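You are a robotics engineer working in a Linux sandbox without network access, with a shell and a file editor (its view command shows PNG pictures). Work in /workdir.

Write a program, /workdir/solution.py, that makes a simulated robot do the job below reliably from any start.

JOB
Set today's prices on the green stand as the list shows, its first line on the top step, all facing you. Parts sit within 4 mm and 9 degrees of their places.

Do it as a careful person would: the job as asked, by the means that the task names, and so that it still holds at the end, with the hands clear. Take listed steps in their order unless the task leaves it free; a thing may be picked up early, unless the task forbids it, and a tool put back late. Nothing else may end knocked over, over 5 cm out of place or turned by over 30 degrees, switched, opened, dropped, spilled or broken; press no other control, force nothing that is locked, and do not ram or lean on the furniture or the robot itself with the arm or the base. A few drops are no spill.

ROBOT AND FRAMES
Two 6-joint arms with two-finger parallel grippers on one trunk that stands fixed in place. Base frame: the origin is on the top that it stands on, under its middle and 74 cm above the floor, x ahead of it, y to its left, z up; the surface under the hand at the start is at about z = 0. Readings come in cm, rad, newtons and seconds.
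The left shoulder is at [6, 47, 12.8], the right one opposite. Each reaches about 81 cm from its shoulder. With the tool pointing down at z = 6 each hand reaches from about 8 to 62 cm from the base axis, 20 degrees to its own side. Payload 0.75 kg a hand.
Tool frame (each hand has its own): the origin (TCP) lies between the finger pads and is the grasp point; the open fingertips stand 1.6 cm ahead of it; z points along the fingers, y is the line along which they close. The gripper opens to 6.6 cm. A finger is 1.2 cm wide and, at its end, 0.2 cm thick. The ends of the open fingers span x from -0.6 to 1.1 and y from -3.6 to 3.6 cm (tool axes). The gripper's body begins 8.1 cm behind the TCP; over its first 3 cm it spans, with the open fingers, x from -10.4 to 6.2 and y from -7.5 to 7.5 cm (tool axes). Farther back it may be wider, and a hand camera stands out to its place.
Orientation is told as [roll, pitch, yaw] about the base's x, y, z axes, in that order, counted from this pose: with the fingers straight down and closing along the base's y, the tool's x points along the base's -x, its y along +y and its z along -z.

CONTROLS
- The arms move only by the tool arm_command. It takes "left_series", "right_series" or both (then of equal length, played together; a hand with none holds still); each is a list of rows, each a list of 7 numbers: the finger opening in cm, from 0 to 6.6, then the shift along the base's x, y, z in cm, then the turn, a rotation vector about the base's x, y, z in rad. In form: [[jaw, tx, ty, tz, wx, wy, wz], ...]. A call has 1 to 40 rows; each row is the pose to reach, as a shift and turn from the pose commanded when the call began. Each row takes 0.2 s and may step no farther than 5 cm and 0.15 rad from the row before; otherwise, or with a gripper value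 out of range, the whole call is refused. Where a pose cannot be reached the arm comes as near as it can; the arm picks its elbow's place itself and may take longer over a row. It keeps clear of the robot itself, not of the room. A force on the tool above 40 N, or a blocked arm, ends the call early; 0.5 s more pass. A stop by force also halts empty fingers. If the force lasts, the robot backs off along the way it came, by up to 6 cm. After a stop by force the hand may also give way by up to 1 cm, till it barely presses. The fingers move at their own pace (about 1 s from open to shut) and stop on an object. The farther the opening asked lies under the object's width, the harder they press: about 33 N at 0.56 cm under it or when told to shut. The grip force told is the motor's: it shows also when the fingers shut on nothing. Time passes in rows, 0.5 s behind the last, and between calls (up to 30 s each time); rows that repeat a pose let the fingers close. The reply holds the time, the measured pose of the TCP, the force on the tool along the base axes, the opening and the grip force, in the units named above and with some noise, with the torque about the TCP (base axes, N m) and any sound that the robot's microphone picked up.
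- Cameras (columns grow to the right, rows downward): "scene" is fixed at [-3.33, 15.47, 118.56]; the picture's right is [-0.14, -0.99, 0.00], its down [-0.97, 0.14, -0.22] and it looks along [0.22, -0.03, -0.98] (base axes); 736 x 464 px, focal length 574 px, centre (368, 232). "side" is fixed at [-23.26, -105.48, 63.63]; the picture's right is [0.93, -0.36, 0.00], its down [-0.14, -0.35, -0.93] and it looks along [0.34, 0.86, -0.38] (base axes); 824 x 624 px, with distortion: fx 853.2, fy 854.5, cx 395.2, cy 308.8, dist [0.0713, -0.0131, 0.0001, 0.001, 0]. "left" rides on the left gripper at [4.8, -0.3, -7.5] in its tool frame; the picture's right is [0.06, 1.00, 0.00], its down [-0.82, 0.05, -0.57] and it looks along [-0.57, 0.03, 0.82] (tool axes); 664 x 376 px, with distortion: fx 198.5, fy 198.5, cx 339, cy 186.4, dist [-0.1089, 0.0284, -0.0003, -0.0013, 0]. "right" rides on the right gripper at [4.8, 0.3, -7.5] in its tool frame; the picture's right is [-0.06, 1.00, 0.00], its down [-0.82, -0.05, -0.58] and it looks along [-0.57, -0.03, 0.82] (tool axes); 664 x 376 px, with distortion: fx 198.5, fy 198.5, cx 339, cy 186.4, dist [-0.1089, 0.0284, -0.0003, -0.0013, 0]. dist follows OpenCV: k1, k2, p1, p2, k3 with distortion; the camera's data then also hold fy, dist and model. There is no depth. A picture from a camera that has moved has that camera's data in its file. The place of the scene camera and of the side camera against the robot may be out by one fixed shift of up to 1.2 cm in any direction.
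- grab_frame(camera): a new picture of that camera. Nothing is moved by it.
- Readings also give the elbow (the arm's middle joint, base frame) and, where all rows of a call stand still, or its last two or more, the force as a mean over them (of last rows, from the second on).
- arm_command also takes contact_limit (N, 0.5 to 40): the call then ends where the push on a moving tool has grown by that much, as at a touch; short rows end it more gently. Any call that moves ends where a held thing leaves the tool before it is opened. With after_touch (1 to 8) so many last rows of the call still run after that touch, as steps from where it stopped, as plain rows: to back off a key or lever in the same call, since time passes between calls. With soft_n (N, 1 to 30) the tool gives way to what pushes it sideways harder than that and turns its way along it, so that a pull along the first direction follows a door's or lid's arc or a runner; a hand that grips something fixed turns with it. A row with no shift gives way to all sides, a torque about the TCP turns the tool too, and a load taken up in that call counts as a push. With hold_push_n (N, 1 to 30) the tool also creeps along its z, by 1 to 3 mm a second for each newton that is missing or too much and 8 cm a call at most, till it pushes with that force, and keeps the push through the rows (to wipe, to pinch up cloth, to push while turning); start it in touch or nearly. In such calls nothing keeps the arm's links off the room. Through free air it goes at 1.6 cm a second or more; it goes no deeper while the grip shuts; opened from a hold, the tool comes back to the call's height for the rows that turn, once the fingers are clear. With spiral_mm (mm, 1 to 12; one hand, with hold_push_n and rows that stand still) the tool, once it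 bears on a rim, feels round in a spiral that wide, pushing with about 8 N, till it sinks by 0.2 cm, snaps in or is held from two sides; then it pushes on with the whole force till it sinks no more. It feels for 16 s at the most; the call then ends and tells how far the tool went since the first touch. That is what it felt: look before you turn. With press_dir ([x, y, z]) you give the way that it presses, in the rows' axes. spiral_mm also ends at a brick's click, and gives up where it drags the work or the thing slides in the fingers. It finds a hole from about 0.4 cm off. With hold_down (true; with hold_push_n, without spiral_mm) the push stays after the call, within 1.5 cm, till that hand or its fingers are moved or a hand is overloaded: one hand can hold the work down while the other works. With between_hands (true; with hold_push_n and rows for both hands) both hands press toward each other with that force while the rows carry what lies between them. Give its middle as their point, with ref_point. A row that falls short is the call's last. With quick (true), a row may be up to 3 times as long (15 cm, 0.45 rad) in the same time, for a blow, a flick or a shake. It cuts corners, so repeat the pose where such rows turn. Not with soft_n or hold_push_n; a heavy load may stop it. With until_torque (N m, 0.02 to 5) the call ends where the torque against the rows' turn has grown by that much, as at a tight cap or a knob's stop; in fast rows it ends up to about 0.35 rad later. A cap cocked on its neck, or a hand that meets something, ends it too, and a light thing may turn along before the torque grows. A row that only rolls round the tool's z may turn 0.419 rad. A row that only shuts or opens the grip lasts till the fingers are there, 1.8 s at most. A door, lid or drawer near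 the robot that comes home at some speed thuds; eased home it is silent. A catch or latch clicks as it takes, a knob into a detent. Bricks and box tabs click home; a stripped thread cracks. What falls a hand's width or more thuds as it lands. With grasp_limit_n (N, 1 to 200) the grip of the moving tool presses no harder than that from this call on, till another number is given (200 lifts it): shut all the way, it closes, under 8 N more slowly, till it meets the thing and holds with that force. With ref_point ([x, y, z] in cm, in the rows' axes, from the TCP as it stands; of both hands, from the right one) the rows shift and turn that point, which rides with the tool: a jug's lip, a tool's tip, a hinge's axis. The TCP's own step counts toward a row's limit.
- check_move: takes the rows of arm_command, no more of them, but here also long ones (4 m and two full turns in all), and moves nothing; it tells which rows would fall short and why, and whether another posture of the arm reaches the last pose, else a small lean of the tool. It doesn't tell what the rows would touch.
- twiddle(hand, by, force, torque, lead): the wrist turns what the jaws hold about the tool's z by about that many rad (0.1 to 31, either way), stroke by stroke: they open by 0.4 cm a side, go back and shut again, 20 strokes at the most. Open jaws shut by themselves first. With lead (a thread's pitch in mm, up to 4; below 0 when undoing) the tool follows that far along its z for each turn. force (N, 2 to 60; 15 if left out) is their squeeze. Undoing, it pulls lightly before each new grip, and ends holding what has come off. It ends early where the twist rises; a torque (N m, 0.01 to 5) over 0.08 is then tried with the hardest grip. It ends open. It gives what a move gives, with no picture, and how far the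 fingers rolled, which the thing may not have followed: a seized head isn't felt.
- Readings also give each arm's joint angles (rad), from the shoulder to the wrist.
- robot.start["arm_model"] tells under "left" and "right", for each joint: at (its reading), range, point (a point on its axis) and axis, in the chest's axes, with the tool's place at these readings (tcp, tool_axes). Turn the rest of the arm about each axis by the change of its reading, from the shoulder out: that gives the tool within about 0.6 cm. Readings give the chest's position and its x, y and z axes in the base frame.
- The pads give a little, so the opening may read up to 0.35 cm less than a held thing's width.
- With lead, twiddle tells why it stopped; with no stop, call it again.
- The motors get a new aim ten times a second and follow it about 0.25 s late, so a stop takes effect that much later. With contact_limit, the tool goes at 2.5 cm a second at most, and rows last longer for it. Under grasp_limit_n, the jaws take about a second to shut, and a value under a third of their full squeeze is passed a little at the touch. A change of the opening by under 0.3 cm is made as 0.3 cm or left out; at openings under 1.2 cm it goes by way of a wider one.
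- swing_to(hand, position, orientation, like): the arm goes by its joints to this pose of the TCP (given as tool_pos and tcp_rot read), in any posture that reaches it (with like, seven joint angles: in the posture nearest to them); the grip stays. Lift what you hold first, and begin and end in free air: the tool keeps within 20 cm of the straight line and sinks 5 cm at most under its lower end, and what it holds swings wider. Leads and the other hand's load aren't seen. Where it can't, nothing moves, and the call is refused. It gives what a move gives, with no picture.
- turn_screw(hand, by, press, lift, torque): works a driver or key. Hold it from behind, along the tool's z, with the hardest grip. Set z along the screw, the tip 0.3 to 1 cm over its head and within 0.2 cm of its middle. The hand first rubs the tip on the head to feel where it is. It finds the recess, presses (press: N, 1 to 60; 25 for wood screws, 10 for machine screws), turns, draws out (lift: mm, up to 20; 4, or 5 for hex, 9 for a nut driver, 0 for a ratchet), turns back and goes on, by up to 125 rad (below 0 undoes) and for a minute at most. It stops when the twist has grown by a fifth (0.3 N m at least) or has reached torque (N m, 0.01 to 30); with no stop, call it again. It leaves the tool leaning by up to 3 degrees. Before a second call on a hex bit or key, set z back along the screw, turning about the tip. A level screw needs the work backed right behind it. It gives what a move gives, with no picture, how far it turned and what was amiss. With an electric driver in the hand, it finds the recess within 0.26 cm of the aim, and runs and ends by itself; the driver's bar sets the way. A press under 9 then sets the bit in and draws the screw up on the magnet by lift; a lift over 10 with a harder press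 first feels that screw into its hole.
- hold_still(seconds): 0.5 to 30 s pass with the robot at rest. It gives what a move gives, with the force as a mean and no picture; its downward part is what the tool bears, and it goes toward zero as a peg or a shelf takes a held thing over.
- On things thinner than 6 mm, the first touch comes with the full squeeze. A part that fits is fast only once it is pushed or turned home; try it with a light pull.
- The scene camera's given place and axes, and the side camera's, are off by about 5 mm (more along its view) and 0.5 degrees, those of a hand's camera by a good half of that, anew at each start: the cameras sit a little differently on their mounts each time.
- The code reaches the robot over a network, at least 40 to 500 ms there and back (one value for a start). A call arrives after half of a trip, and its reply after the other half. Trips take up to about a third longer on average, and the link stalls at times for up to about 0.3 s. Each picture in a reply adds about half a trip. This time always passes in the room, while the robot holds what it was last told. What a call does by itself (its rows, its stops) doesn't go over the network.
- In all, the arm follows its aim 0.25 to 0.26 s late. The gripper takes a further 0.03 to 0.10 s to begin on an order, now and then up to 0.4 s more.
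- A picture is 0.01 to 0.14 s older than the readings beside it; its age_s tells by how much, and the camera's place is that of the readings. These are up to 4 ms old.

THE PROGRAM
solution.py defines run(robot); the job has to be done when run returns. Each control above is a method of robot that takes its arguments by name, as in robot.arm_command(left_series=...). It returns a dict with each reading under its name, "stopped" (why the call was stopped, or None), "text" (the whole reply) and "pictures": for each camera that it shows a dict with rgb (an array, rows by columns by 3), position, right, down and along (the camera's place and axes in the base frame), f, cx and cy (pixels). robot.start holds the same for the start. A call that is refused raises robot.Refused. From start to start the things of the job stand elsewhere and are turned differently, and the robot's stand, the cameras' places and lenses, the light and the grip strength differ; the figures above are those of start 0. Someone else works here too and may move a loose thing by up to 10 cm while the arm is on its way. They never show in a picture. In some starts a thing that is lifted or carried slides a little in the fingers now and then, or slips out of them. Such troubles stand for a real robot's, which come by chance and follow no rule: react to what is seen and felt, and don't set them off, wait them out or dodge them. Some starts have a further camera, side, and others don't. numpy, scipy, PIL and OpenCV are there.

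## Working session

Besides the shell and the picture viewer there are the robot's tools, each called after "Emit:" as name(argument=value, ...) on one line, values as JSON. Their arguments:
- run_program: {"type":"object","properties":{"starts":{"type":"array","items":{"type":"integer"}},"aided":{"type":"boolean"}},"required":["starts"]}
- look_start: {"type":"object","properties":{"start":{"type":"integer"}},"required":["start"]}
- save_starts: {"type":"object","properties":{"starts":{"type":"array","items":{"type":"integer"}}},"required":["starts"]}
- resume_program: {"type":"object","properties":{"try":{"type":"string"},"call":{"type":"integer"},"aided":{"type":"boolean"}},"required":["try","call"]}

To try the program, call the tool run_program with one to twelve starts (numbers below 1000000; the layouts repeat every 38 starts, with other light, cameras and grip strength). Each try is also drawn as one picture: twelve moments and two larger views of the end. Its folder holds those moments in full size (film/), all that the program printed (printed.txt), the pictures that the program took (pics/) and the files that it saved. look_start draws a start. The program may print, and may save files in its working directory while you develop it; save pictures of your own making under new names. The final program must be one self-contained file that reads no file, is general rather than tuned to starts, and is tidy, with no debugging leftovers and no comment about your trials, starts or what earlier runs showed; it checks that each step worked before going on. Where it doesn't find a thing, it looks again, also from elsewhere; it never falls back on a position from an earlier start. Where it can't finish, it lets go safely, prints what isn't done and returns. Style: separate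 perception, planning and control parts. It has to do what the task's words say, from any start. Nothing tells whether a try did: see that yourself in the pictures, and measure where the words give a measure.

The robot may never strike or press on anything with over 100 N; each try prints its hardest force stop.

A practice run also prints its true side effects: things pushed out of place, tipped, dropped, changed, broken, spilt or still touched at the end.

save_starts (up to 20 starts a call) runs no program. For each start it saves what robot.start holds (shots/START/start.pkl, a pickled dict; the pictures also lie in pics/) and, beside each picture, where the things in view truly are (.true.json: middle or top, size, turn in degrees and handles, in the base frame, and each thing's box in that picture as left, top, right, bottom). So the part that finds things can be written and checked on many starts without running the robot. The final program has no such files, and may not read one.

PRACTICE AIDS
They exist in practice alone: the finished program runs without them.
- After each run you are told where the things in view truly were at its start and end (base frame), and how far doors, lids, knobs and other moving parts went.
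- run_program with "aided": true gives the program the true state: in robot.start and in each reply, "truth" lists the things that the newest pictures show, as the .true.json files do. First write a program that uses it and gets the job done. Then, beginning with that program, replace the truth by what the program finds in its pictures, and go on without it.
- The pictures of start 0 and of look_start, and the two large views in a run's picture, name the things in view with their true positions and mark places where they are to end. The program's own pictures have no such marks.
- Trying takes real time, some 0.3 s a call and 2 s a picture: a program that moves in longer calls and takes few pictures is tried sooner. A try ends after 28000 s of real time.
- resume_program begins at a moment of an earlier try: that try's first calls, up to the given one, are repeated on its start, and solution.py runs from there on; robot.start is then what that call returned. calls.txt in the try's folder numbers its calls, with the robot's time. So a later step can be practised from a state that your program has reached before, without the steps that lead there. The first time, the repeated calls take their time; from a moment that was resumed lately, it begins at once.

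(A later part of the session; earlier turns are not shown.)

Emit:
run_program(starts=[300,301,302,303,305,315,327,330,333,335,340,341])

```text
start 300: the program ran to its end; ended at 788 s after 496 calls; force stops 0; side effects: none; picture: runs/025_start300/film.png
truly, at the start (base frame, cm): tomato card middle [26.2, 38.5, 5.7], turned -90.0 degrees; number one tile middle [21.0, 31.5, 4.5], turned -90.0 degrees; number two tile middle [15.8, -16.5, 3.3], turned -90.0 degrees; number five tile middle [21.0, 26.5, 4.5], turned -90.0 degrees; aubergine card middle [26.2, -28.5, 5.7], turned -90.0 degrees; number one tile middle [21.0, -16.5, 4.5], turned -90.0 degrees; number four tile middle [15.8, 31.5, 3.3], turned -90.0 degrees; number zero tile middle [15.8, 26.5, 3.3], turned -90.0 degrees; carrot card middle [21.0, 38.5, 4.5], turned -90.0 degrees; number zero tile middle [15.8, -21.5, 3.3], turned -90.0 degrees; number seven tile middle [31.4, -21.5, 6.9], turned -90.0 degrees; number five tile middle [26.2, -16.5, 5.7], turned -90.0 degrees; lime card middle [21.0, -28.5, 4.5], turned -90.0 degrees; number zero tile middle [26.2, -21.5, 5.7], turned -90.0 degrees; number eight tile middle [26.2, 31.5, 5.7], turned -90.0 degrees; number zero tile middle [31.4, -16.5, 6.9], turned -90.0 degrees
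truly, at the end (base frame, cm): tomato card middle [31.8, 13.5, 10.0], turned -90.0 degrees; number one tile middle [31.8, 5.6, 10.0], turned -90.0 degrees; number two tile middle [31.8, 0.0, 10.0], turned -90.0 degrees; number five tile middle [21.5, -5.2, 5.6], turned -90.0 degrees; aubergine card middle [26.6, 13.5, 7.8], turned -90.0 degrees; number one tile middle [26.6, 5.5, 7.8], turned -90.0 degrees; number four tile middle [26.6, 0.0, 7.8], turned -90.0 degrees; number zero tile middle [21.4, 5.6, 5.6], turned -90.0 degrees; carrot card middle [21.4, 13.6, 5.6], turned -90.0 degrees; number zero tile middle [16.2, -5.4, 3.4], turned -90.0 degrees; number seven tile middle [21.4, -0.1, 5.6], turned -90.0 degrees; number five tile middle [31.8, -5.3, 10.0], turned -90.0 degrees; lime card middle [16.2, 13.6, 3.4], turned -90.0 degrees; number zero tile middle [16.2, 5.5, 3.4], turned -90.0 degrees; number eight tile middle [16.2, 0.0, 3.4], turned -90.0 degrees; number zero tile middle [26.6, -5.3, 7.8], turned -90.0 degrees
The prices are set.

start 301: the program ran to its end; ended at 3985 s after 2675 calls; force stops 9, the hardest at 51 N; side effects: none; picture: runs/025_start301/film.png
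truly, at the start (base frame, cm): tomato card middle [26.2, 38.5, 5.7], turned -90.0 degrees; number one tile middle [21.0, 31.5, 4.5], turned -90.0 degrees; number two tile middle [15.8, -16.5, 3.3], turned -90.0 degrees; number five tile middle [21.0, 26.5, 4.5], turned -90.0 degrees; aubergine card middle [26.2, -28.5, 5.7], turned -90.0 degrees; number one tile middle [21.0, -16.5, 4.5], turned -90.0 degrees; number four tile middle [15.8, 31.5, 3.3], turned -90.0 degrees; number zero tile middle [15.8, 26.5, 3.3], turned -90.0 degrees; carrot card middle [21.0, 38.5, 4.5], turned -90.0 degrees; number zero tile middle [15.8, -21.5, 3.3], turned -90.0 degrees; number seven tile middle [31.4, -21.5, 6.9], turned -90.0 degrees; number five tile middle [26.2, -16.5, 5.7], turned -90.0 degrees; lime card middle [21.0, -28.5, 4.5], turned -90.0 degrees; number zero tile middle [26.2, -21.5, 5.7], turned -90.0 degrees; number eight tile middle [26.2, 31.5, 5.7], turned -90.0 degrees; number zero tile middle [31.4, -16.5, 6.9], turned -90.0 degrees
truly, at the end (base frame, cm): tomato card middle [31.8, 13.6, 10.0], turned -90.0 degrees; number one tile middle [21.9, 27.9, 3.5], turned 180.0 degrees; number two tile middle [15.8, -16.5, 3.3], turned -90.0 degrees; number five tile middle [9.3, -5.9, 0.3], turned -86.0 degrees; aubergine card middle [26.2, -28.6, 5.7], turned -90.0 degrees; number one tile middle [32.0, 5.6, 10.0], turned -90.0 degrees; number four tile middle [15.8, 31.5, 3.3], turned -91.0 degrees; number zero tile middle [16.3, 5.6, 3.4], turned -90.0 degrees; carrot card middle [24.1, 11.9, 6.1], turned -90.0 degrees; number zero tile middle [15.8, -21.5, 3.3], turned -90.0 degrees; number seven tile middle [26.8, -0.2, 7.8], turned -90.0 degrees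; number five tile middle [26.2, -16.5, 5.7], turned -90.0 degrees; lime card middle [21.2, 13.4, 5.6], turned -90.0 degrees; number zero tile middle [18.5, -4.9, 3.7], turned -97.0 degrees; number eight tile middle [16.2, -0.1, 3.4], turned -90.0 degrees; number zero tile middle [31.8, -5.4, 10.0], turned -90.0 degrees
imit at 41 N (the readings are from after the stop); the commanded pose is now the measured one.
A step failed: the left arm was stopped: stopped in row 5 (left hand): the force on the tool passed its limit at 41 N (the readings are from after the stop); the commanded pose is now the measured one.
A step failed: the left arm was stopped: stopped in row 2 (left hand): the force on the tool passed its limit at 40 N (the readings are from after the stop); the commanded pose is now the measured one.
A step failed: the left arm was stopped: stopped in row 4 (left hand): the arm was blocked (hand on something outside); the commanded pose is now the measured one.
A step failed: the piece does not go into slot 3 of step 3 of the green stand.
A step failed: the left arm was stopped: stopped in row 4 (left hand): the force on the tool passed its limit at 40 N (the readings are from after the stop); the commanded pose is now the measured one.
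A step failed: the right hand does not get to its place at the green stand.
A step failed: the left arm was stopped: stopped in row 4 (left hand): the force on the tool passed its limit at 40 N (the readings are from after the stop); the commanded pose is now the measured one.
A step failed: the left arm was stopped: stopped in row 4 (left hand): the arm was blocked (hand on something outside); the commanded pose is now the measured one.
A step failed: the left arm was stopped: stopped in row 18 (left hand): the held thing left the tool; the commanded pose is now the measured one.
A step failed: the lost piece is not seen standing where the fingers could take it.
A step failed: the right camera does not find the right rack.
A step failed: the right camera does not find the right rack.
A step failed: the right camera does not find the right rack.
A step failed: the right camera does not find the right rack.
A step failed: the right camera does not find the right rack.
A step failed: the right camera does not find the right rack.
A step failed: the right camera does not find the right rack.
Not done: slot 1 of step 2 of the green stand is empty.
Not done: slot 2 of step 2 of the green stand is empty.
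Not done: slot 4 of step 2 of the green stand is empty.
Not done: slot 1 of step 3 of the green stand is empty.
Not done: slot 3 of step 3 of the green stand is empty.
Not done: slot 2 of step 4 of the green stand is empty.
Not done: slot 3 of step 4 of the green stand is empty.
Not done: slot 4 of step 4 of the green stand is empty.

start 302: the program ran to its end; ended at 666 s after 500 calls; force stops 0; side effects: none; picture: runs/025_start302/film.png
truly, at the start (base frame, cm): tomato card middle [26.2, 43.5, 5.7], turned -90.0 degrees; number one tile middle [21.0, 36.5, 4.5], turned -90.0 degrees; number two tile middle [15.8, -11.5, 3.3], turned -90.0 degrees; number five tile middle [21.0, 31.5, 4.5], turned -90.0 degrees; aubergine card middle [26.2, -23.5, 5.7], turned -90.0 degrees; number one tile middle [21.0, -11.5, 4.5], turned -90.0 degrees; number four tile middle [15.8, 36.5, 3.3], turned -90.0 degrees; number zero tile middle [15.8, 31.5, 3.3], turned -90.0 degrees; carrot card middle [21.0, 43.5, 4.5], turned -90.0 degrees; number zero tile middle [15.8, -16.5, 3.3], turned -90.0 degrees; number seven tile middle [31.4, -16.5, 6.9], turned -90.0 degrees; number five tile middle [26.2, -11.5, 5.7], turned -90.0 degrees; lime card middle [21.0, -23.5, 4.5], turned -90.0 degrees; number zero tile middle [26.2, -16.5, 5.7], turned -90.0 degrees; number eight tile middle [26.2, 36.5, 5.7], turned -90.0 degrees; number zero tile middle [31.4, -11.5, 6.9], turned -90.0 degrees
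truly, at the end (base frame, cm): tomato card middle [31.8, 18.6, 10.0], turned -90.0 degrees; number one tile middle [31.9, 10.6, 10.0], turned -90.0 degrees; number two tile middle [31.8, 5.0, 10.0], turned -90.0 degrees; number five tile middle [31.7, -0.2, 10.0], turned -90.0 degrees; aubergine card middle [26.6, 18.5, 7.8], turned -90.0 degrees; number one tile middle [26.7, 10.5, 7.8], turned -89.0 degrees; number four tile middle [26.6, 5.0, 7.8], turned -90.0 degrees; number zero tile middle [21.4, 10.5, 5.6], turned -90.0 degrees; carrot card middle [21.4, 18.5, 5.6], turned -90.0 degrees; number zero tile middle [16.2, -0.3, 3.4], turned -90.0 degrees; number seven tile middle [21.3, 4.8, 5.6], turned -90.0 degrees; number five tile middle [21.4, -0.2, 5.6], turned -90.0 degrees; lime card middle [16.2, 18.6, 3.4], turned -90.0 degrees; number zero tile middle [16.2, 10.5, 3.4], turned -90.0 degrees; number eight tile middle [16.2, 4.9, 3.4], turned -90.0 degrees; number zero tile middle [26.7, -0.2, 7.8], turned -90.0 degrees
The prices are set.

start 303: the program ran to its end; ended at 700 s after 520 calls; force stops 0; side effects: none; picture: runs/025_start303/film.png
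truly, at the start (base frame, cm): tomato card middle [26.2, 38.5, 5.7], turned -90.0 degrees; number one tile middle [21.0, 31.5, 4.5], turned -90.0 degrees; number two tile middle [15.8, -16.5, 3.3], turned -90.0 degrees; number five tile middle [21.0, 26.5, 4.5], turned -90.0 degrees; aubergine card middle [26.2, -28.5, 5.7], turned -90.0 degrees; number one tile middle [21.0, -16.5, 4.5], turned -90.0 degrees; number four tile middle [15.8, 31.5, 3.3], turned -90.0 degrees; number zero tile middle [15.8, 26.5, 3.3], turned -90.0 degrees; carrot card middle [21.0, 38.5, 4.5], turned -90.0 degrees; number zero tile middle [15.8, -21.5, 3.3], turned -90.0 degrees; number seven tile middle [31.4, -21.5, 6.9], turned -90.0 degrees; number five tile middle [26.2, -16.5, 5.7], turned -90.0 degrees; lime card middle [21.0, -28.5, 4.5], turned -90.0 degrees; number zero tile middle [26.2, -21.5, 5.7], turned -90.0 degrees; number eight tile middle [26.2, 31.5, 5.7], turned -90.0 degrees; number zero tile middle [31.4, -16.5, 6.9], turned -90.0 degrees
truly, at the end (base frame, cm): tomato card middle [31.8, 13.6, 10.0], turned -90.0 degrees; number one tile middle [31.8, 5.6, 10.0], turned -90.0 degrees; number two tile middle [31.8, -0.1, 10.0], turned -90.0 degrees; number five tile middle [21.4, -5.2, 5.6], turned -90.0 degrees; aubergine card middle [26.5, 13.5, 7.8], turned -90.0 degrees; number one tile middle [26.6, 5.5, 7.8], turned -90.0 degrees; number four tile middle [26.6, -0.2, 7.8], turned -90.0 degrees; number zero tile middle [21.4, 5.5, 5.6], turned -90.0 degrees; carrot card middle [21.4, 13.5, 5.6], turned -90.0 degrees; number zero tile middle [16.2, -5.2, 3.4], turned -90.0 degrees; number seven tile middle [21.3, -0.1, 5.6], turned -90.0 degrees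; number five tile middle [31.8, -5.3, 10.0], turned -90.0 degrees; lime card middle [16.3, 13.4, 3.4], turned -90.0 degrees; number zero tile middle [16.0, 5.5, 3.4], turned -90.0 degrees; number eight tile middle [16.1, 0.0, 3.4], turned -90.0 degrees; number zero tile middle [26.6, -5.3, 7.8], turned -90.0 degrees
The prices are set.

start 305: the program ran to its end; ended at 699 s after 517 calls; force stops 0; side effects: none; picture: runs/025_start305/film.png
truly, at the start (base frame, cm): tomato card middle [26.2, 43.5, 5.7], turned -90.0 degrees; number one tile middle [21.0, 36.5, 4.5], turned -90.0 degrees; number two tile middle [15.8, -11.5, 3.3], turned -90.0 degrees; number five tile middle [21.0, 31.5, 4.5], turned -90.0 degrees; aubergine card middle [26.2, -23.5, 5.7], turned -90.0 degrees; number one tile middle [21.0, -11.5, 4.5], turned -90.0 degrees; number four tile middle [15.8, 36.5, 3.3], turned -90.0 degrees; number zero tile middle [15.8, 31.5, 3.3], turned -90.0 degrees; carrot card middle [21.0, 43.5, 4.5], turned -90.0 degrees; number zero tile middle [15.8, -16.5, 3.3], turned -90.0 degrees; number seven tile middle [31.4, -16.5, 6.9], turned -90.0 degrees; number five tile middle [26.2, -11.5, 5.7], turned -90.0 degrees; lime card middle [21.0, -23.5, 4.5], turned -90.0 degrees; number zero tile middle [26.2, -16.5, 5.7], turned -90.0 degrees; number eight tile middle [26.2, 36.5, 5.7], turned -90.0 degrees; number zero tile middle [31.4, -11.5, 6.9], turned -90.0 degrees
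truly, at the end (base frame, cm): tomato card middle [31.8, 18.5, 10.0], turned -90.0 degrees; number one tile middle [31.7, 10.6, 10.0], turned -90.0 degrees; number two tile middle [31.9, 5.0, 10.0], turned -90.0 degrees; number five tile middle [21.4, -0.2, 5.6], turned -90.0 degrees; aubergine card middle [26.6, 18.4, 7.8], turned -90.0 degrees; number one tile middle [26.6, 10.5, 7.8], turned -90.0 degrees; number four tile middle [26.6, 5.0, 7.8], turned -90.0 degrees; number zero tile middle [21.4, 10.5, 5.6], turned -90.0 degrees; carrot card middle [21.4, 18.6, 5.6], turned -90.0 degrees; number zero tile middle [16.2, -0.4, 3.4], turned -90.0 degrees; number seven tile middle [21.4, 4.8, 5.6], turned -90.0 degrees; number five tile middle [31.8, -0.4, 10.0], turned -90.0 degrees; lime card middle [16.2, 18.6, 3.4], turned -90.0 degrees; number zero tile middle [16.2, 10.6, 3.4], turned -90.0 degrees; number eight tile middle [16.1, 5.0, 3.4], turned -90.0 degrees; number zero tile middle [26.6, -0.4, 7.8], turned -90.0 degrees
The prices are set.

start 315: the program ran to its end; ended at 694 s after 521 calls; force stops 0; side effects: none; picture: runs/025_start315/film.png
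truly, at the start (base frame, cm): tomato card middle [26.2, 33.5, 5.7], turned -90.0 degrees; number one tile middle [21.0, 26.5, 4.5], turned -90.0 degrees; number two tile middle [15.8, -21.5, 3.3], turned -90.0 degrees; number five tile middle [21.0, 21.5, 4.5], turned -90.0 degrees; aubergine card middle [26.2, -33.5, 5.7], turned -90.0 degrees; number one tile middle [21.0, -21.5, 4.5], turned -90.0 degrees; number four tile middle [15.8, 26.5, 3.3], turned -90.0 degrees; number zero tile middle [15.8, 21.5, 3.3], turned -90.0 degrees; carrot card middle [21.0, 33.5, 4.5], turned -90.0 degrees; number zero tile middle [15.8, -26.5, 3.3], turned -90.0 degrees; number seven tile middle [31.4, -26.5, 6.9], turned -90.0 degrees; number five tile middle [26.2, -21.5, 5.7], turned -90.0 degrees; lime card middle [21.0, -33.5, 4.5], turned -90.0 degrees; number zero tile middle [26.2, -26.5, 5.7], turned -90.0 degrees; number eight tile middle [26.2, 26.5, 5.7], turned -90.0 degrees; number zero tile middle [31.4, -21.5, 6.9], turned -90.0 degrees
truly, at the end (base frame, cm): tomato card middle [31.8, 8.6, 10.0], turned -90.0 degrees; number one tile middle [26.7, 0.4, 7.8], turned -90.0 degrees; number two tile middle [31.8, -5.2, 10.0], turned -90.0 degrees; number five tile middle [21.4, -10.2, 5.6], turned -90.0 degrees; aubergine card middle [26.6, 8.6, 7.8], turned -90.0 degrees; number one tile middle [31.8, 0.4, 10.0], turned -90.0 degrees; number four tile middle [26.6, -5.1, 7.8], turned -90.0 degrees; number zero tile middle [16.2, 0.4, 3.4], turned -90.0 degrees; carrot card middle [21.4, 8.5, 5.6], turned -90.0 degrees; number zero tile middle [16.2, -10.3, 3.4], turned -90.0 degrees; number seven tile middle [21.4, -5.2, 5.6], turned -90.0 degrees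; number five tile middle [31.7, -10.4, 10.0], turned -90.0 degrees; lime card middle [16.2, 8.6, 3.4], turned -90.0 degrees; number zero tile middle [21.3, 0.4, 5.6], turned -90.0 degrees; number eight tile middle [16.3, -5.0, 3.4], turned -90.0 degrees; number zero tile middle [26.5, -10.4, 7.8], turned -90.0 degrees
The prices are set.

start 327: the program ran to its end; ended at 708 s after 534 calls; force stops 0; side effects: none; picture: runs/025_start327/film.png
truly, at the start (base frame, cm): tomato card middle [26.2, 43.5, 5.7], turned -90.0 degrees; number one tile middle [21.0, 36.5, 4.5], turned -90.0 degrees; number two tile middle [15.8, -11.5, 3.3], turned -90.0 degrees; number five tile middle [21.0, 31.5, 4.5], turned -90.0 degrees; aubergine card middle [26.2, -23.5, 5.7], turned -90.0 degrees; number one tile middle [21.0, -11.5, 4.5], turned -90.0 degrees; number four tile middle [15.8, 36.5, 3.3], turned -90.0 degrees; number zero tile middle [15.8, 31.5, 3.3], turned -90.0 degrees; carrot card middle [21.0, 43.5, 4.5], turned -90.0 degrees; number zero tile middle [15.8, -16.5, 3.3], turned -90.0 degrees; number seven tile middle [31.4, -16.5, 6.9], turned -90.0 degrees; number five tile middle [26.2, -11.5, 5.7], turned -90.0 degrees; lime card middle [21.0, -23.5, 4.5], turned -90.0 degrees; number zero tile middle [26.2, -16.5, 5.7], turned -90.0 degrees; number eight tile middle [26.2, 36.5, 5.7], turned -90.0 degrees; number zero tile middle [31.4, -11.5, 6.9], turned -90.0 degrees
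truly, at the end (base frame, cm): tomato card middle [32.0, 18.6, 10.0], turned -90.0 degrees; number one tile middle [31.8, 10.5, 10.0], turned -90.0 degrees; number two tile middle [31.8, 5.0, 10.0], turned -90.0 degrees; number five tile middle [21.4, -0.3, 5.6], turned -90.0 degrees; aubergine card middle [26.6, 18.5, 7.8], turned -90.0 degrees; number one tile middle [26.6, 10.4, 7.8], turned -90.0 degrees; number four tile middle [26.8, 5.0, 7.8], turned -90.0 degrees; number zero tile middle [21.5, 10.4, 5.6], turned -90.0 degrees; carrot card middle [21.4, 18.6, 5.6], turned -90.0 degrees; number zero tile middle [16.3, -0.3, 3.4], turned -90.0 degrees; number seven tile middle [21.4, 4.9, 5.6], turned -90.0 degrees; number five tile middle [31.8, -0.3, 10.0], turned -90.0 degrees; lime card middle [16.2, 18.4, 3.4], turned -90.0 degrees; number zero tile middle [16.2, 10.5, 3.4], turned -90.0 degrees; number eight tile middle [16.2, 4.9, 3.4], turned -90.0 degrees; number zero tile middle [26.6, -0.3, 7.8], turned -90.0 degrees
A step failed: the piece is not seen to sit in slot 3 of step 3 of the green stand.
The prices are set.

start 330: the program ran to its end; ended at 785 s after 507 calls; force stops 0; side effects: none; picture: runs/025_start330/film.png
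truly, at the start (base frame, cm): tomato card middle [26.2, 33.5, 5.7], turned -90.0 degrees; number one tile middle [21.0, 26.5, 4.5], turned -90.0 degrees; number two tile middle [15.8, -21.5, 3.3], turned -90.0 degrees; number five tile middle [21.0, 21.5, 4.5], turned -90.0 degrees; aubergine card middle [26.2, -33.5, 5.7], turned -90.0 degrees; number one tile middle [21.0, -21.5, 4.5], turned -90.0 degrees; number four tile middle [15.8, 26.5, 3.3], turned -90.0 degrees; number zero tile middle [15.8, 21.5, 3.3], turned -90.0 degrees; carrot card middle [21.0, 33.5, 4.5], turned -90.0 degrees; number zero tile middle [15.8, -26.5, 3.3], turned -90.0 degrees; number seven tile middle [31.4, -26.5, 6.9], turned -90.0 degrees; number five tile middle [26.2, -21.5, 5.7], turned -90.0 degrees; lime card middle [21.0, -33.5, 4.5], turned -90.0 degrees; number zero tile middle [26.2, -26.5, 5.7], turned -90.0 degrees; number eight tile middle [26.2, 26.5, 5.7], turned -90.0 degrees; number zero tile middle [31.4, -21.5, 6.9], turned -90.0 degrees
truly, at the end (base frame, cm): tomato card middle [32.0, 8.6, 10.0], turned -90.0 degrees; number one tile middle [26.5, 0.5, 7.8], turned -90.0 degrees; number two tile middle [31.8, -5.1, 10.0], turned -90.0 degrees; number five tile middle [21.3, -10.2, 5.6], turned -90.0 degrees; aubergine card middle [26.6, 8.5, 7.8], turned -90.0 degrees; number one tile middle [31.9, 0.5, 10.0], turned -90.0 degrees; number four tile middle [26.6, -5.1, 7.8], turned -90.0 degrees; number zero tile middle [16.2, 0.5, 3.4], turned -90.0 degrees; carrot card middle [21.4, 8.6, 5.6], turned -90.0 degrees; number zero tile middle [26.6, -10.4, 7.8], turned -90.0 degrees; number seven tile middle [21.4, -5.2, 5.6], turned -90.0 degrees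; number five tile middle [31.8, -10.4, 10.0], turned -90.0 degrees; lime card middle [16.2, 8.4, 3.4], turned -90.0 degrees; number zero tile middle [16.2, -10.4, 3.4], turned -90.0 degrees; number eight tile middle [16.2, -5.1, 3.4], turned -90.0 degrees; number zero tile middle [21.5, 0.5, 5.6], turned -90.0 degrees
The prices are set.

start 333: the program ran to its end; ended at 856 s after 571 calls; force stops 0; side effects: none; picture: runs/025_start333/film.png
truly, at the start (base frame, cm): tomato card middle [26.2, 43.5, 5.7], turned -90.0 degrees; number one tile middle [21.0, 36.5, 4.5], turned -90.0 degrees; number two tile middle [15.8, -11.5, 3.3], turned -90.0 degrees; number five tile middle [21.0, 31.5, 4.5], turned -90.0 degrees; aubergine card middle [26.2, -23.5, 5.7], turned -90.0 degrees; number one tile middle [21.0, -11.5, 4.5], turned -90.0 degrees; number four tile middle [15.8, 36.5, 3.3], turned -90.0 degrees; number zero tile middle [15.8, 31.5, 3.3], turned -90.0 degrees; carrot card middle [21.0, 43.5, 4.5], turned -90.0 degrees; number zero tile middle [15.8, -16.5, 3.3], turned -90.0 degrees; number seven tile middle [31.4, -16.5, 6.9], turned -90.0 degrees; number five tile middle [26.2, -11.5, 5.7], turned -90.0 degrees; lime card middle [21.0, -23.5, 4.5], turned -90.0 degrees; number zero tile middle [26.2, -16.5, 5.7], turned -90.0 degrees; number eight tile middle [26.2, 36.5, 5.7], turned -90.0 degrees; number zero tile middle [31.4, -11.5, 6.9], turned -90.0 degrees
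truly, at the end (base frame, cm): tomato card middle [31.8, 18.5, 10.0], turned -90.0 degrees; number one tile middle [31.8, 10.5, 10.0], turned -90.0 degrees; number two tile middle [31.8, 4.9, 10.0], turned -90.0 degrees; number five tile middle [21.4, -0.3, 5.6], turned -90.0 degrees; aubergine card middle [26.6, 18.5, 7.8], turned -90.0 degrees; number one tile middle [26.6, 10.4, 7.8], turned -90.0 degrees; number four tile middle [26.6, 4.9, 7.8], turned -90.0 degrees; number zero tile middle [21.4, 10.5, 5.6], turned -90.0 degrees; carrot card middle [21.4, 18.6, 5.6], turned -90.0 degrees; number zero tile middle [16.2, -0.3, 3.4], turned -90.0 degrees; number seven tile middle [21.4, 4.9, 5.6], turned -90.0 degrees; number five tile middle [31.8, -0.3, 10.0], turned -90.0 degrees; lime card middle [16.2, 18.4, 3.4], turned -90.0 degrees; number zero tile middle [16.2, 10.6, 3.4], turned -90.0 degrees; number eight tile middle [16.2, 5.0, 3.4], turned -90.0 degrees; number zero tile middle [26.5, -0.4, 7.8], turned -90.0 degrees
The prices are set.

start 335: the program ran to its end; ended at 736 s after 545 calls; force stops 0; side effects: none; picture: runs/025_start335/film.png
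truly, at the start (base frame, cm): tomato card middle [26.2, 28.5, 5.7], turned -90.0 degrees; number one tile middle [21.0, 21.5, 4.5], turned -90.0 degrees; number two tile middle [15.8, -26.5, 3.3], turned -90.0 degrees; number five tile middle [21.0, 16.5, 4.5], turned -90.0 degrees; aubergine card middle [26.2, -38.5, 5.7], turned -90.0 degrees; number one tile middle [21.0, -26.5, 4.5], turned -90.0 degrees; number four tile middle [15.8, 21.5, 3.3], turned -90.0 degrees; number zero tile middle [15.8, 16.5, 3.3], turned -90.0 degrees; carrot card middle [21.0, 28.5, 4.5], turned -90.0 degrees; number zero tile middle [15.8, -31.5, 3.3], turned -90.0 degrees; number seven tile middle [31.4, -31.5, 6.9], turned -90.0 degrees; number five tile middle [26.2, -26.5, 5.7], turned -90.0 degrees; lime card middle [21.0, -38.5, 4.5], turned -90.0 degrees; number zero tile middle [26.2, -31.5, 5.7], turned -90.0 degrees; number eight tile middle [26.2, 21.5, 5.7], turned -90.0 degrees; number zero tile middle [31.4, -26.5, 6.9], turned -90.0 degrees
truly, at the end (base frame, cm): tomato card middle [31.8, 3.6, 10.0], turned -90.0 degrees; number one tile middle [26.5, -4.4, 7.8], turned -90.0 degrees; number two tile middle [31.8, -10.1, 10.0], turned -90.0 degrees; number five tile middle [21.4, -15.4, 5.6], turned -90.0 degrees; aubergine card middle [26.6, 3.4, 7.8], turned -90.0 degrees; number one tile middle [31.8, -4.6, 10.0], turned -90.0 degrees; number four tile middle [26.6, -10.1, 7.8], turned -90.0 degrees; number zero tile middle [16.2, -4.6, 3.4], turned -90.0 degrees; carrot card middle [21.2, 3.5, 5.6], turned -90.0 degrees; number zero tile middle [26.7, -15.4, 7.8], turned -90.0 degrees; number seven tile middle [21.5, -10.1, 5.6], turned -90.0 degrees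; number five tile middle [31.8, -15.4, 10.0], turned -90.0 degrees; lime card middle [16.2, 3.5, 3.4], turned -90.0 degrees; number zero tile middle [16.2, -15.4, 3.4], turned -90.0 degrees; number eight tile middle [16.2, -10.2, 3.4], turned -90.0 degrees; number zero tile middle [21.4, -4.4, 5.6], turned -90.0 degrees
The prices are set.

start 340: the program ran to its end; ended at 777 s after 499 calls; force stops 0; side effects: none; picture: runs/025_start340/film.png
truly, at the start (base frame, cm): tomato card middle [26.2, 43.5, 5.7], turned -90.0 degrees; number one tile middle [21.0, 36.5, 4.5], turned -90.0 degrees; number two tile middle [15.8, -11.5, 3.3], turned -90.0 degrees; number five tile middle [21.0, 31.5, 4.5], turned -90.0 degrees; aubergine card middle [26.2, -23.5, 5.7], turned -90.0 degrees; number one tile middle [21.0, -11.5, 4.5], turned -90.0 degrees; number four tile middle [15.8, 36.5, 3.3], turned -90.0 degrees; number zero tile middle [15.8, 31.5, 3.3], turned -90.0 degrees; carrot card middle [21.0, 43.5, 4.5], turned -90.0 degrees; number zero tile middle [15.8, -16.5, 3.3], turned -90.0 degrees; number seven tile middle [31.4, -16.5, 6.9], turned -90.0 degrees; number five tile middle [26.2, -11.5, 5.7], turned -90.0 degrees; lime card middle [21.0, -23.5, 4.5], turned -90.0 degrees; number zero tile middle [26.2, -16.5, 5.7], turned -90.0 degrees; number eight tile middle [26.2, 36.5, 5.7], turned -90.0 degrees; number zero tile middle [31.4, -11.5, 6.9], turned -90.0 degrees
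truly, at the end (base frame, cm): tomato card middle [31.7, 18.6, 10.0], turned -90.0 degrees; number one tile middle [31.7, 10.4, 10.0], turned -90.0 degrees; number two tile middle [31.8, 4.9, 10.0], turned -90.0 degrees; number five tile middle [31.9, -0.3, 10.0], turned -90.0 degrees; aubergine card middle [26.6, 18.6, 7.8], turned -90.0 degrees; number one tile middle [26.5, 10.6, 7.8], turned -90.0 degrees; number four tile middle [26.5, 5.0, 7.8], turned -90.0 degrees; number zero tile middle [21.4, 10.5, 5.6], turned -90.0 degrees; carrot card middle [21.4, 18.6, 5.6], turned -90.0 degrees; number zero tile middle [16.2, -0.4, 3.4], turned -90.0 degrees; number seven tile middle [21.4, 4.9, 5.6], turned -90.0 degrees; number five tile middle [21.3, -0.4, 5.6], turned -90.0 degrees; lime card middle [16.2, 18.5, 3.4], turned -90.0 degrees; number zero tile middle [16.2, 10.6, 3.4], turned -91.0 degrees; number eight tile middle [16.2, 4.9, 3.4], turned -90.0 degrees; number zero tile middle [26.6, -0.2, 7.8], turned -90.0 degrees
The prices are set.

start 341: the program ran to its end; ended at 902 s after 612 calls; force stops 0; side effects: none; picture: runs/025_start341/film.png
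truly, at the start (base frame, cm): tomato card middle [26.2, 38.5, 5.7], turned -90.0 degrees; number one tile middle [21.0, 31.5, 4.5], turned -90.0 degrees; number two tile middle [15.8, -16.5, 3.3], turned -90.0 degrees; number five tile middle [21.0, 26.5, 4.5], turned -90.0 degrees; aubergine card middle [26.2, -28.5, 5.7], turned -90.0 degrees; number one tile middle [21.0, -16.5, 4.5], turned -90.0 degrees; number four tile middle [15.8, 31.5, 3.3], turned -90.0 degrees; number zero tile middle [15.8, 26.5, 3.3], turned -90.0 degrees; carrot card middle [21.0, 38.5, 4.5], turned -90.0 degrees; number zero tile middle [15.8, -21.5, 3.3], turned -90.0 degrees; number seven tile middle [31.4, -21.5, 6.9], turned -90.0 degrees; number five tile middle [26.2, -16.5, 5.7], turned -90.0 degrees; lime card middle [21.0, -28.5, 4.5], turned -90.0 degrees; number zero tile middle [26.2, -21.5, 5.7], turned -90.0 degrees; number eight tile middle [26.2, 31.5, 5.7], turned -90.0 degrees; number zero tile middle [31.4, -16.5, 6.9], turned -90.0 degrees
truly, at the end (base frame, cm): tomato card middle [31.8, 13.4, 10.0], turned -90.0 degrees; number one tile middle [31.8, 5.5, 10.0], turned -90.0 degrees; number two tile middle [31.8, -0.1, 10.0], turned -90.0 degrees; number five tile middle [21.4, -5.2, 5.6], turned -90.0 degrees; aubergine card middle [26.6, 13.6, 7.8], turned -90.0 degrees; number one tile middle [26.5, 5.4, 7.8], turned -90.0 degrees; number four tile middle [26.6, -0.1, 7.8], turned -90.0 degrees; number zero tile middle [21.5, 5.5, 5.6], turned -90.0 degrees; carrot card middle [21.3, 13.5, 5.6], turned -90.0 degrees; number zero tile middle [16.2, -5.2, 3.4], turned -91.0 degrees; number seven tile middle [21.3, -0.2, 5.6], turned -90.0 degrees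; number five tile middle [31.8, -5.3, 10.0], turned -90.0 degrees; lime card middle [16.1, 13.6, 3.4], turned -90.0 degrees; number zero tile middle [16.2, 5.5, 3.4], turned -90.0 degrees; number eight tile middle [16.2, 0.0, 3.4], turned -90.0 degrees; number zero tile middle [26.6, -5.3, 7.8], turned -90.0 degrees
The prices are set.
```

```bash
cd /workdir && cut -c1-150 runs/025_start301/printed.txt | head -24; ls runs/025_start301; ls runs/025_start301/pics | head -60 | grep png | tr '\n' ' '
```

```text
A step failed: the left arm was stopped: stopped in row 3 (left hand): the force on the tool passed its limit at 43 N (the readings are from after the
A step failed: the piece has left the left hand.
A step failed: the lost piece is not seen standing where the fingers could take it.
A step failed: the left arm was stopped: stopped in row 2 (left hand): the force on the tool passed its limit at 51 N (the readings are from after the
A step failed: the left arm was stopped: stopped in row 4 (left hand): the force on the tool passed its limit at 42 N (the readings are from after the
A step failed: the left hand does not get to its place at the green stand.
A step failed: the left arm was stopped: stopped in row 4 (left hand): the force on the tool passed its limit at 41 N (the readings are from after the
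A step failed: the lost piece is not seen standing where the fingers could take it.
A step failed: the right camera does not find the green stand.
A step failed: the right camera does not find the green stand.
A step failed: the right camera does not find the green stand.
A step failed: the right camera does not find the green stand.
A step failed: the right camera does not find the green stand.
A step failed: the right camera does not find the green stand.
A step failed: the right camera does not find the green stand.
A step failed: the left arm was stopped: stopped in row 4 (left hand): the arm was blocked (hand on something outside); the commanded pose is now the 
A step failed: the left arm was stopped: stopped in row 5 (left hand): the force on the tool passed its limit at 41 N (the readings are from after the
A step failed: the left arm was stopped: stopped in row 5 (left hand): the force on the tool passed its limit at 41 N (the readings are from after the
A step failed: the left arm was stopped: stopped in row 2 (left hand): the force on the tool passed its limit at 40 N (the readings are from after the
A step failed: the left arm was stopped: stopped in row 4 (left hand): the arm was blocked (hand on something outside); the commanded pose is now the 
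A step failed: the piece does not go into slot 3 of step 3 of the green stand.
A step failed: the left arm was stopped: stopped in row 4 (left hand): the force on the tool passed its limit at 40 N (the readings are from after the
A step failed: the right hand does not get to its place at the green stand.
A step failed: the left arm was stopped: stopped in row 4 (left hand): the force on the tool passed its limit at 40 N (the readings are from after the
calls.txt
film
film.png
pics
printed.txt
solution.py
000_left.png 000_right.png 000_scene.png 000_side.png 004_scene.png 007_left.png 009_right.png 011_right.png 014_right.png 016_right.png 019_right.png 021_right.png 023_right.png 026_right.png 028_right.png 030_right.png 034_left.png 037_left.png 038_scene.png 039_side.png 042_left.png 044_left.png 047_left.png 049_left.png 052_left.png 054_left.png 057_left.png 061_right.png 064_right.png 066_right.png 
```

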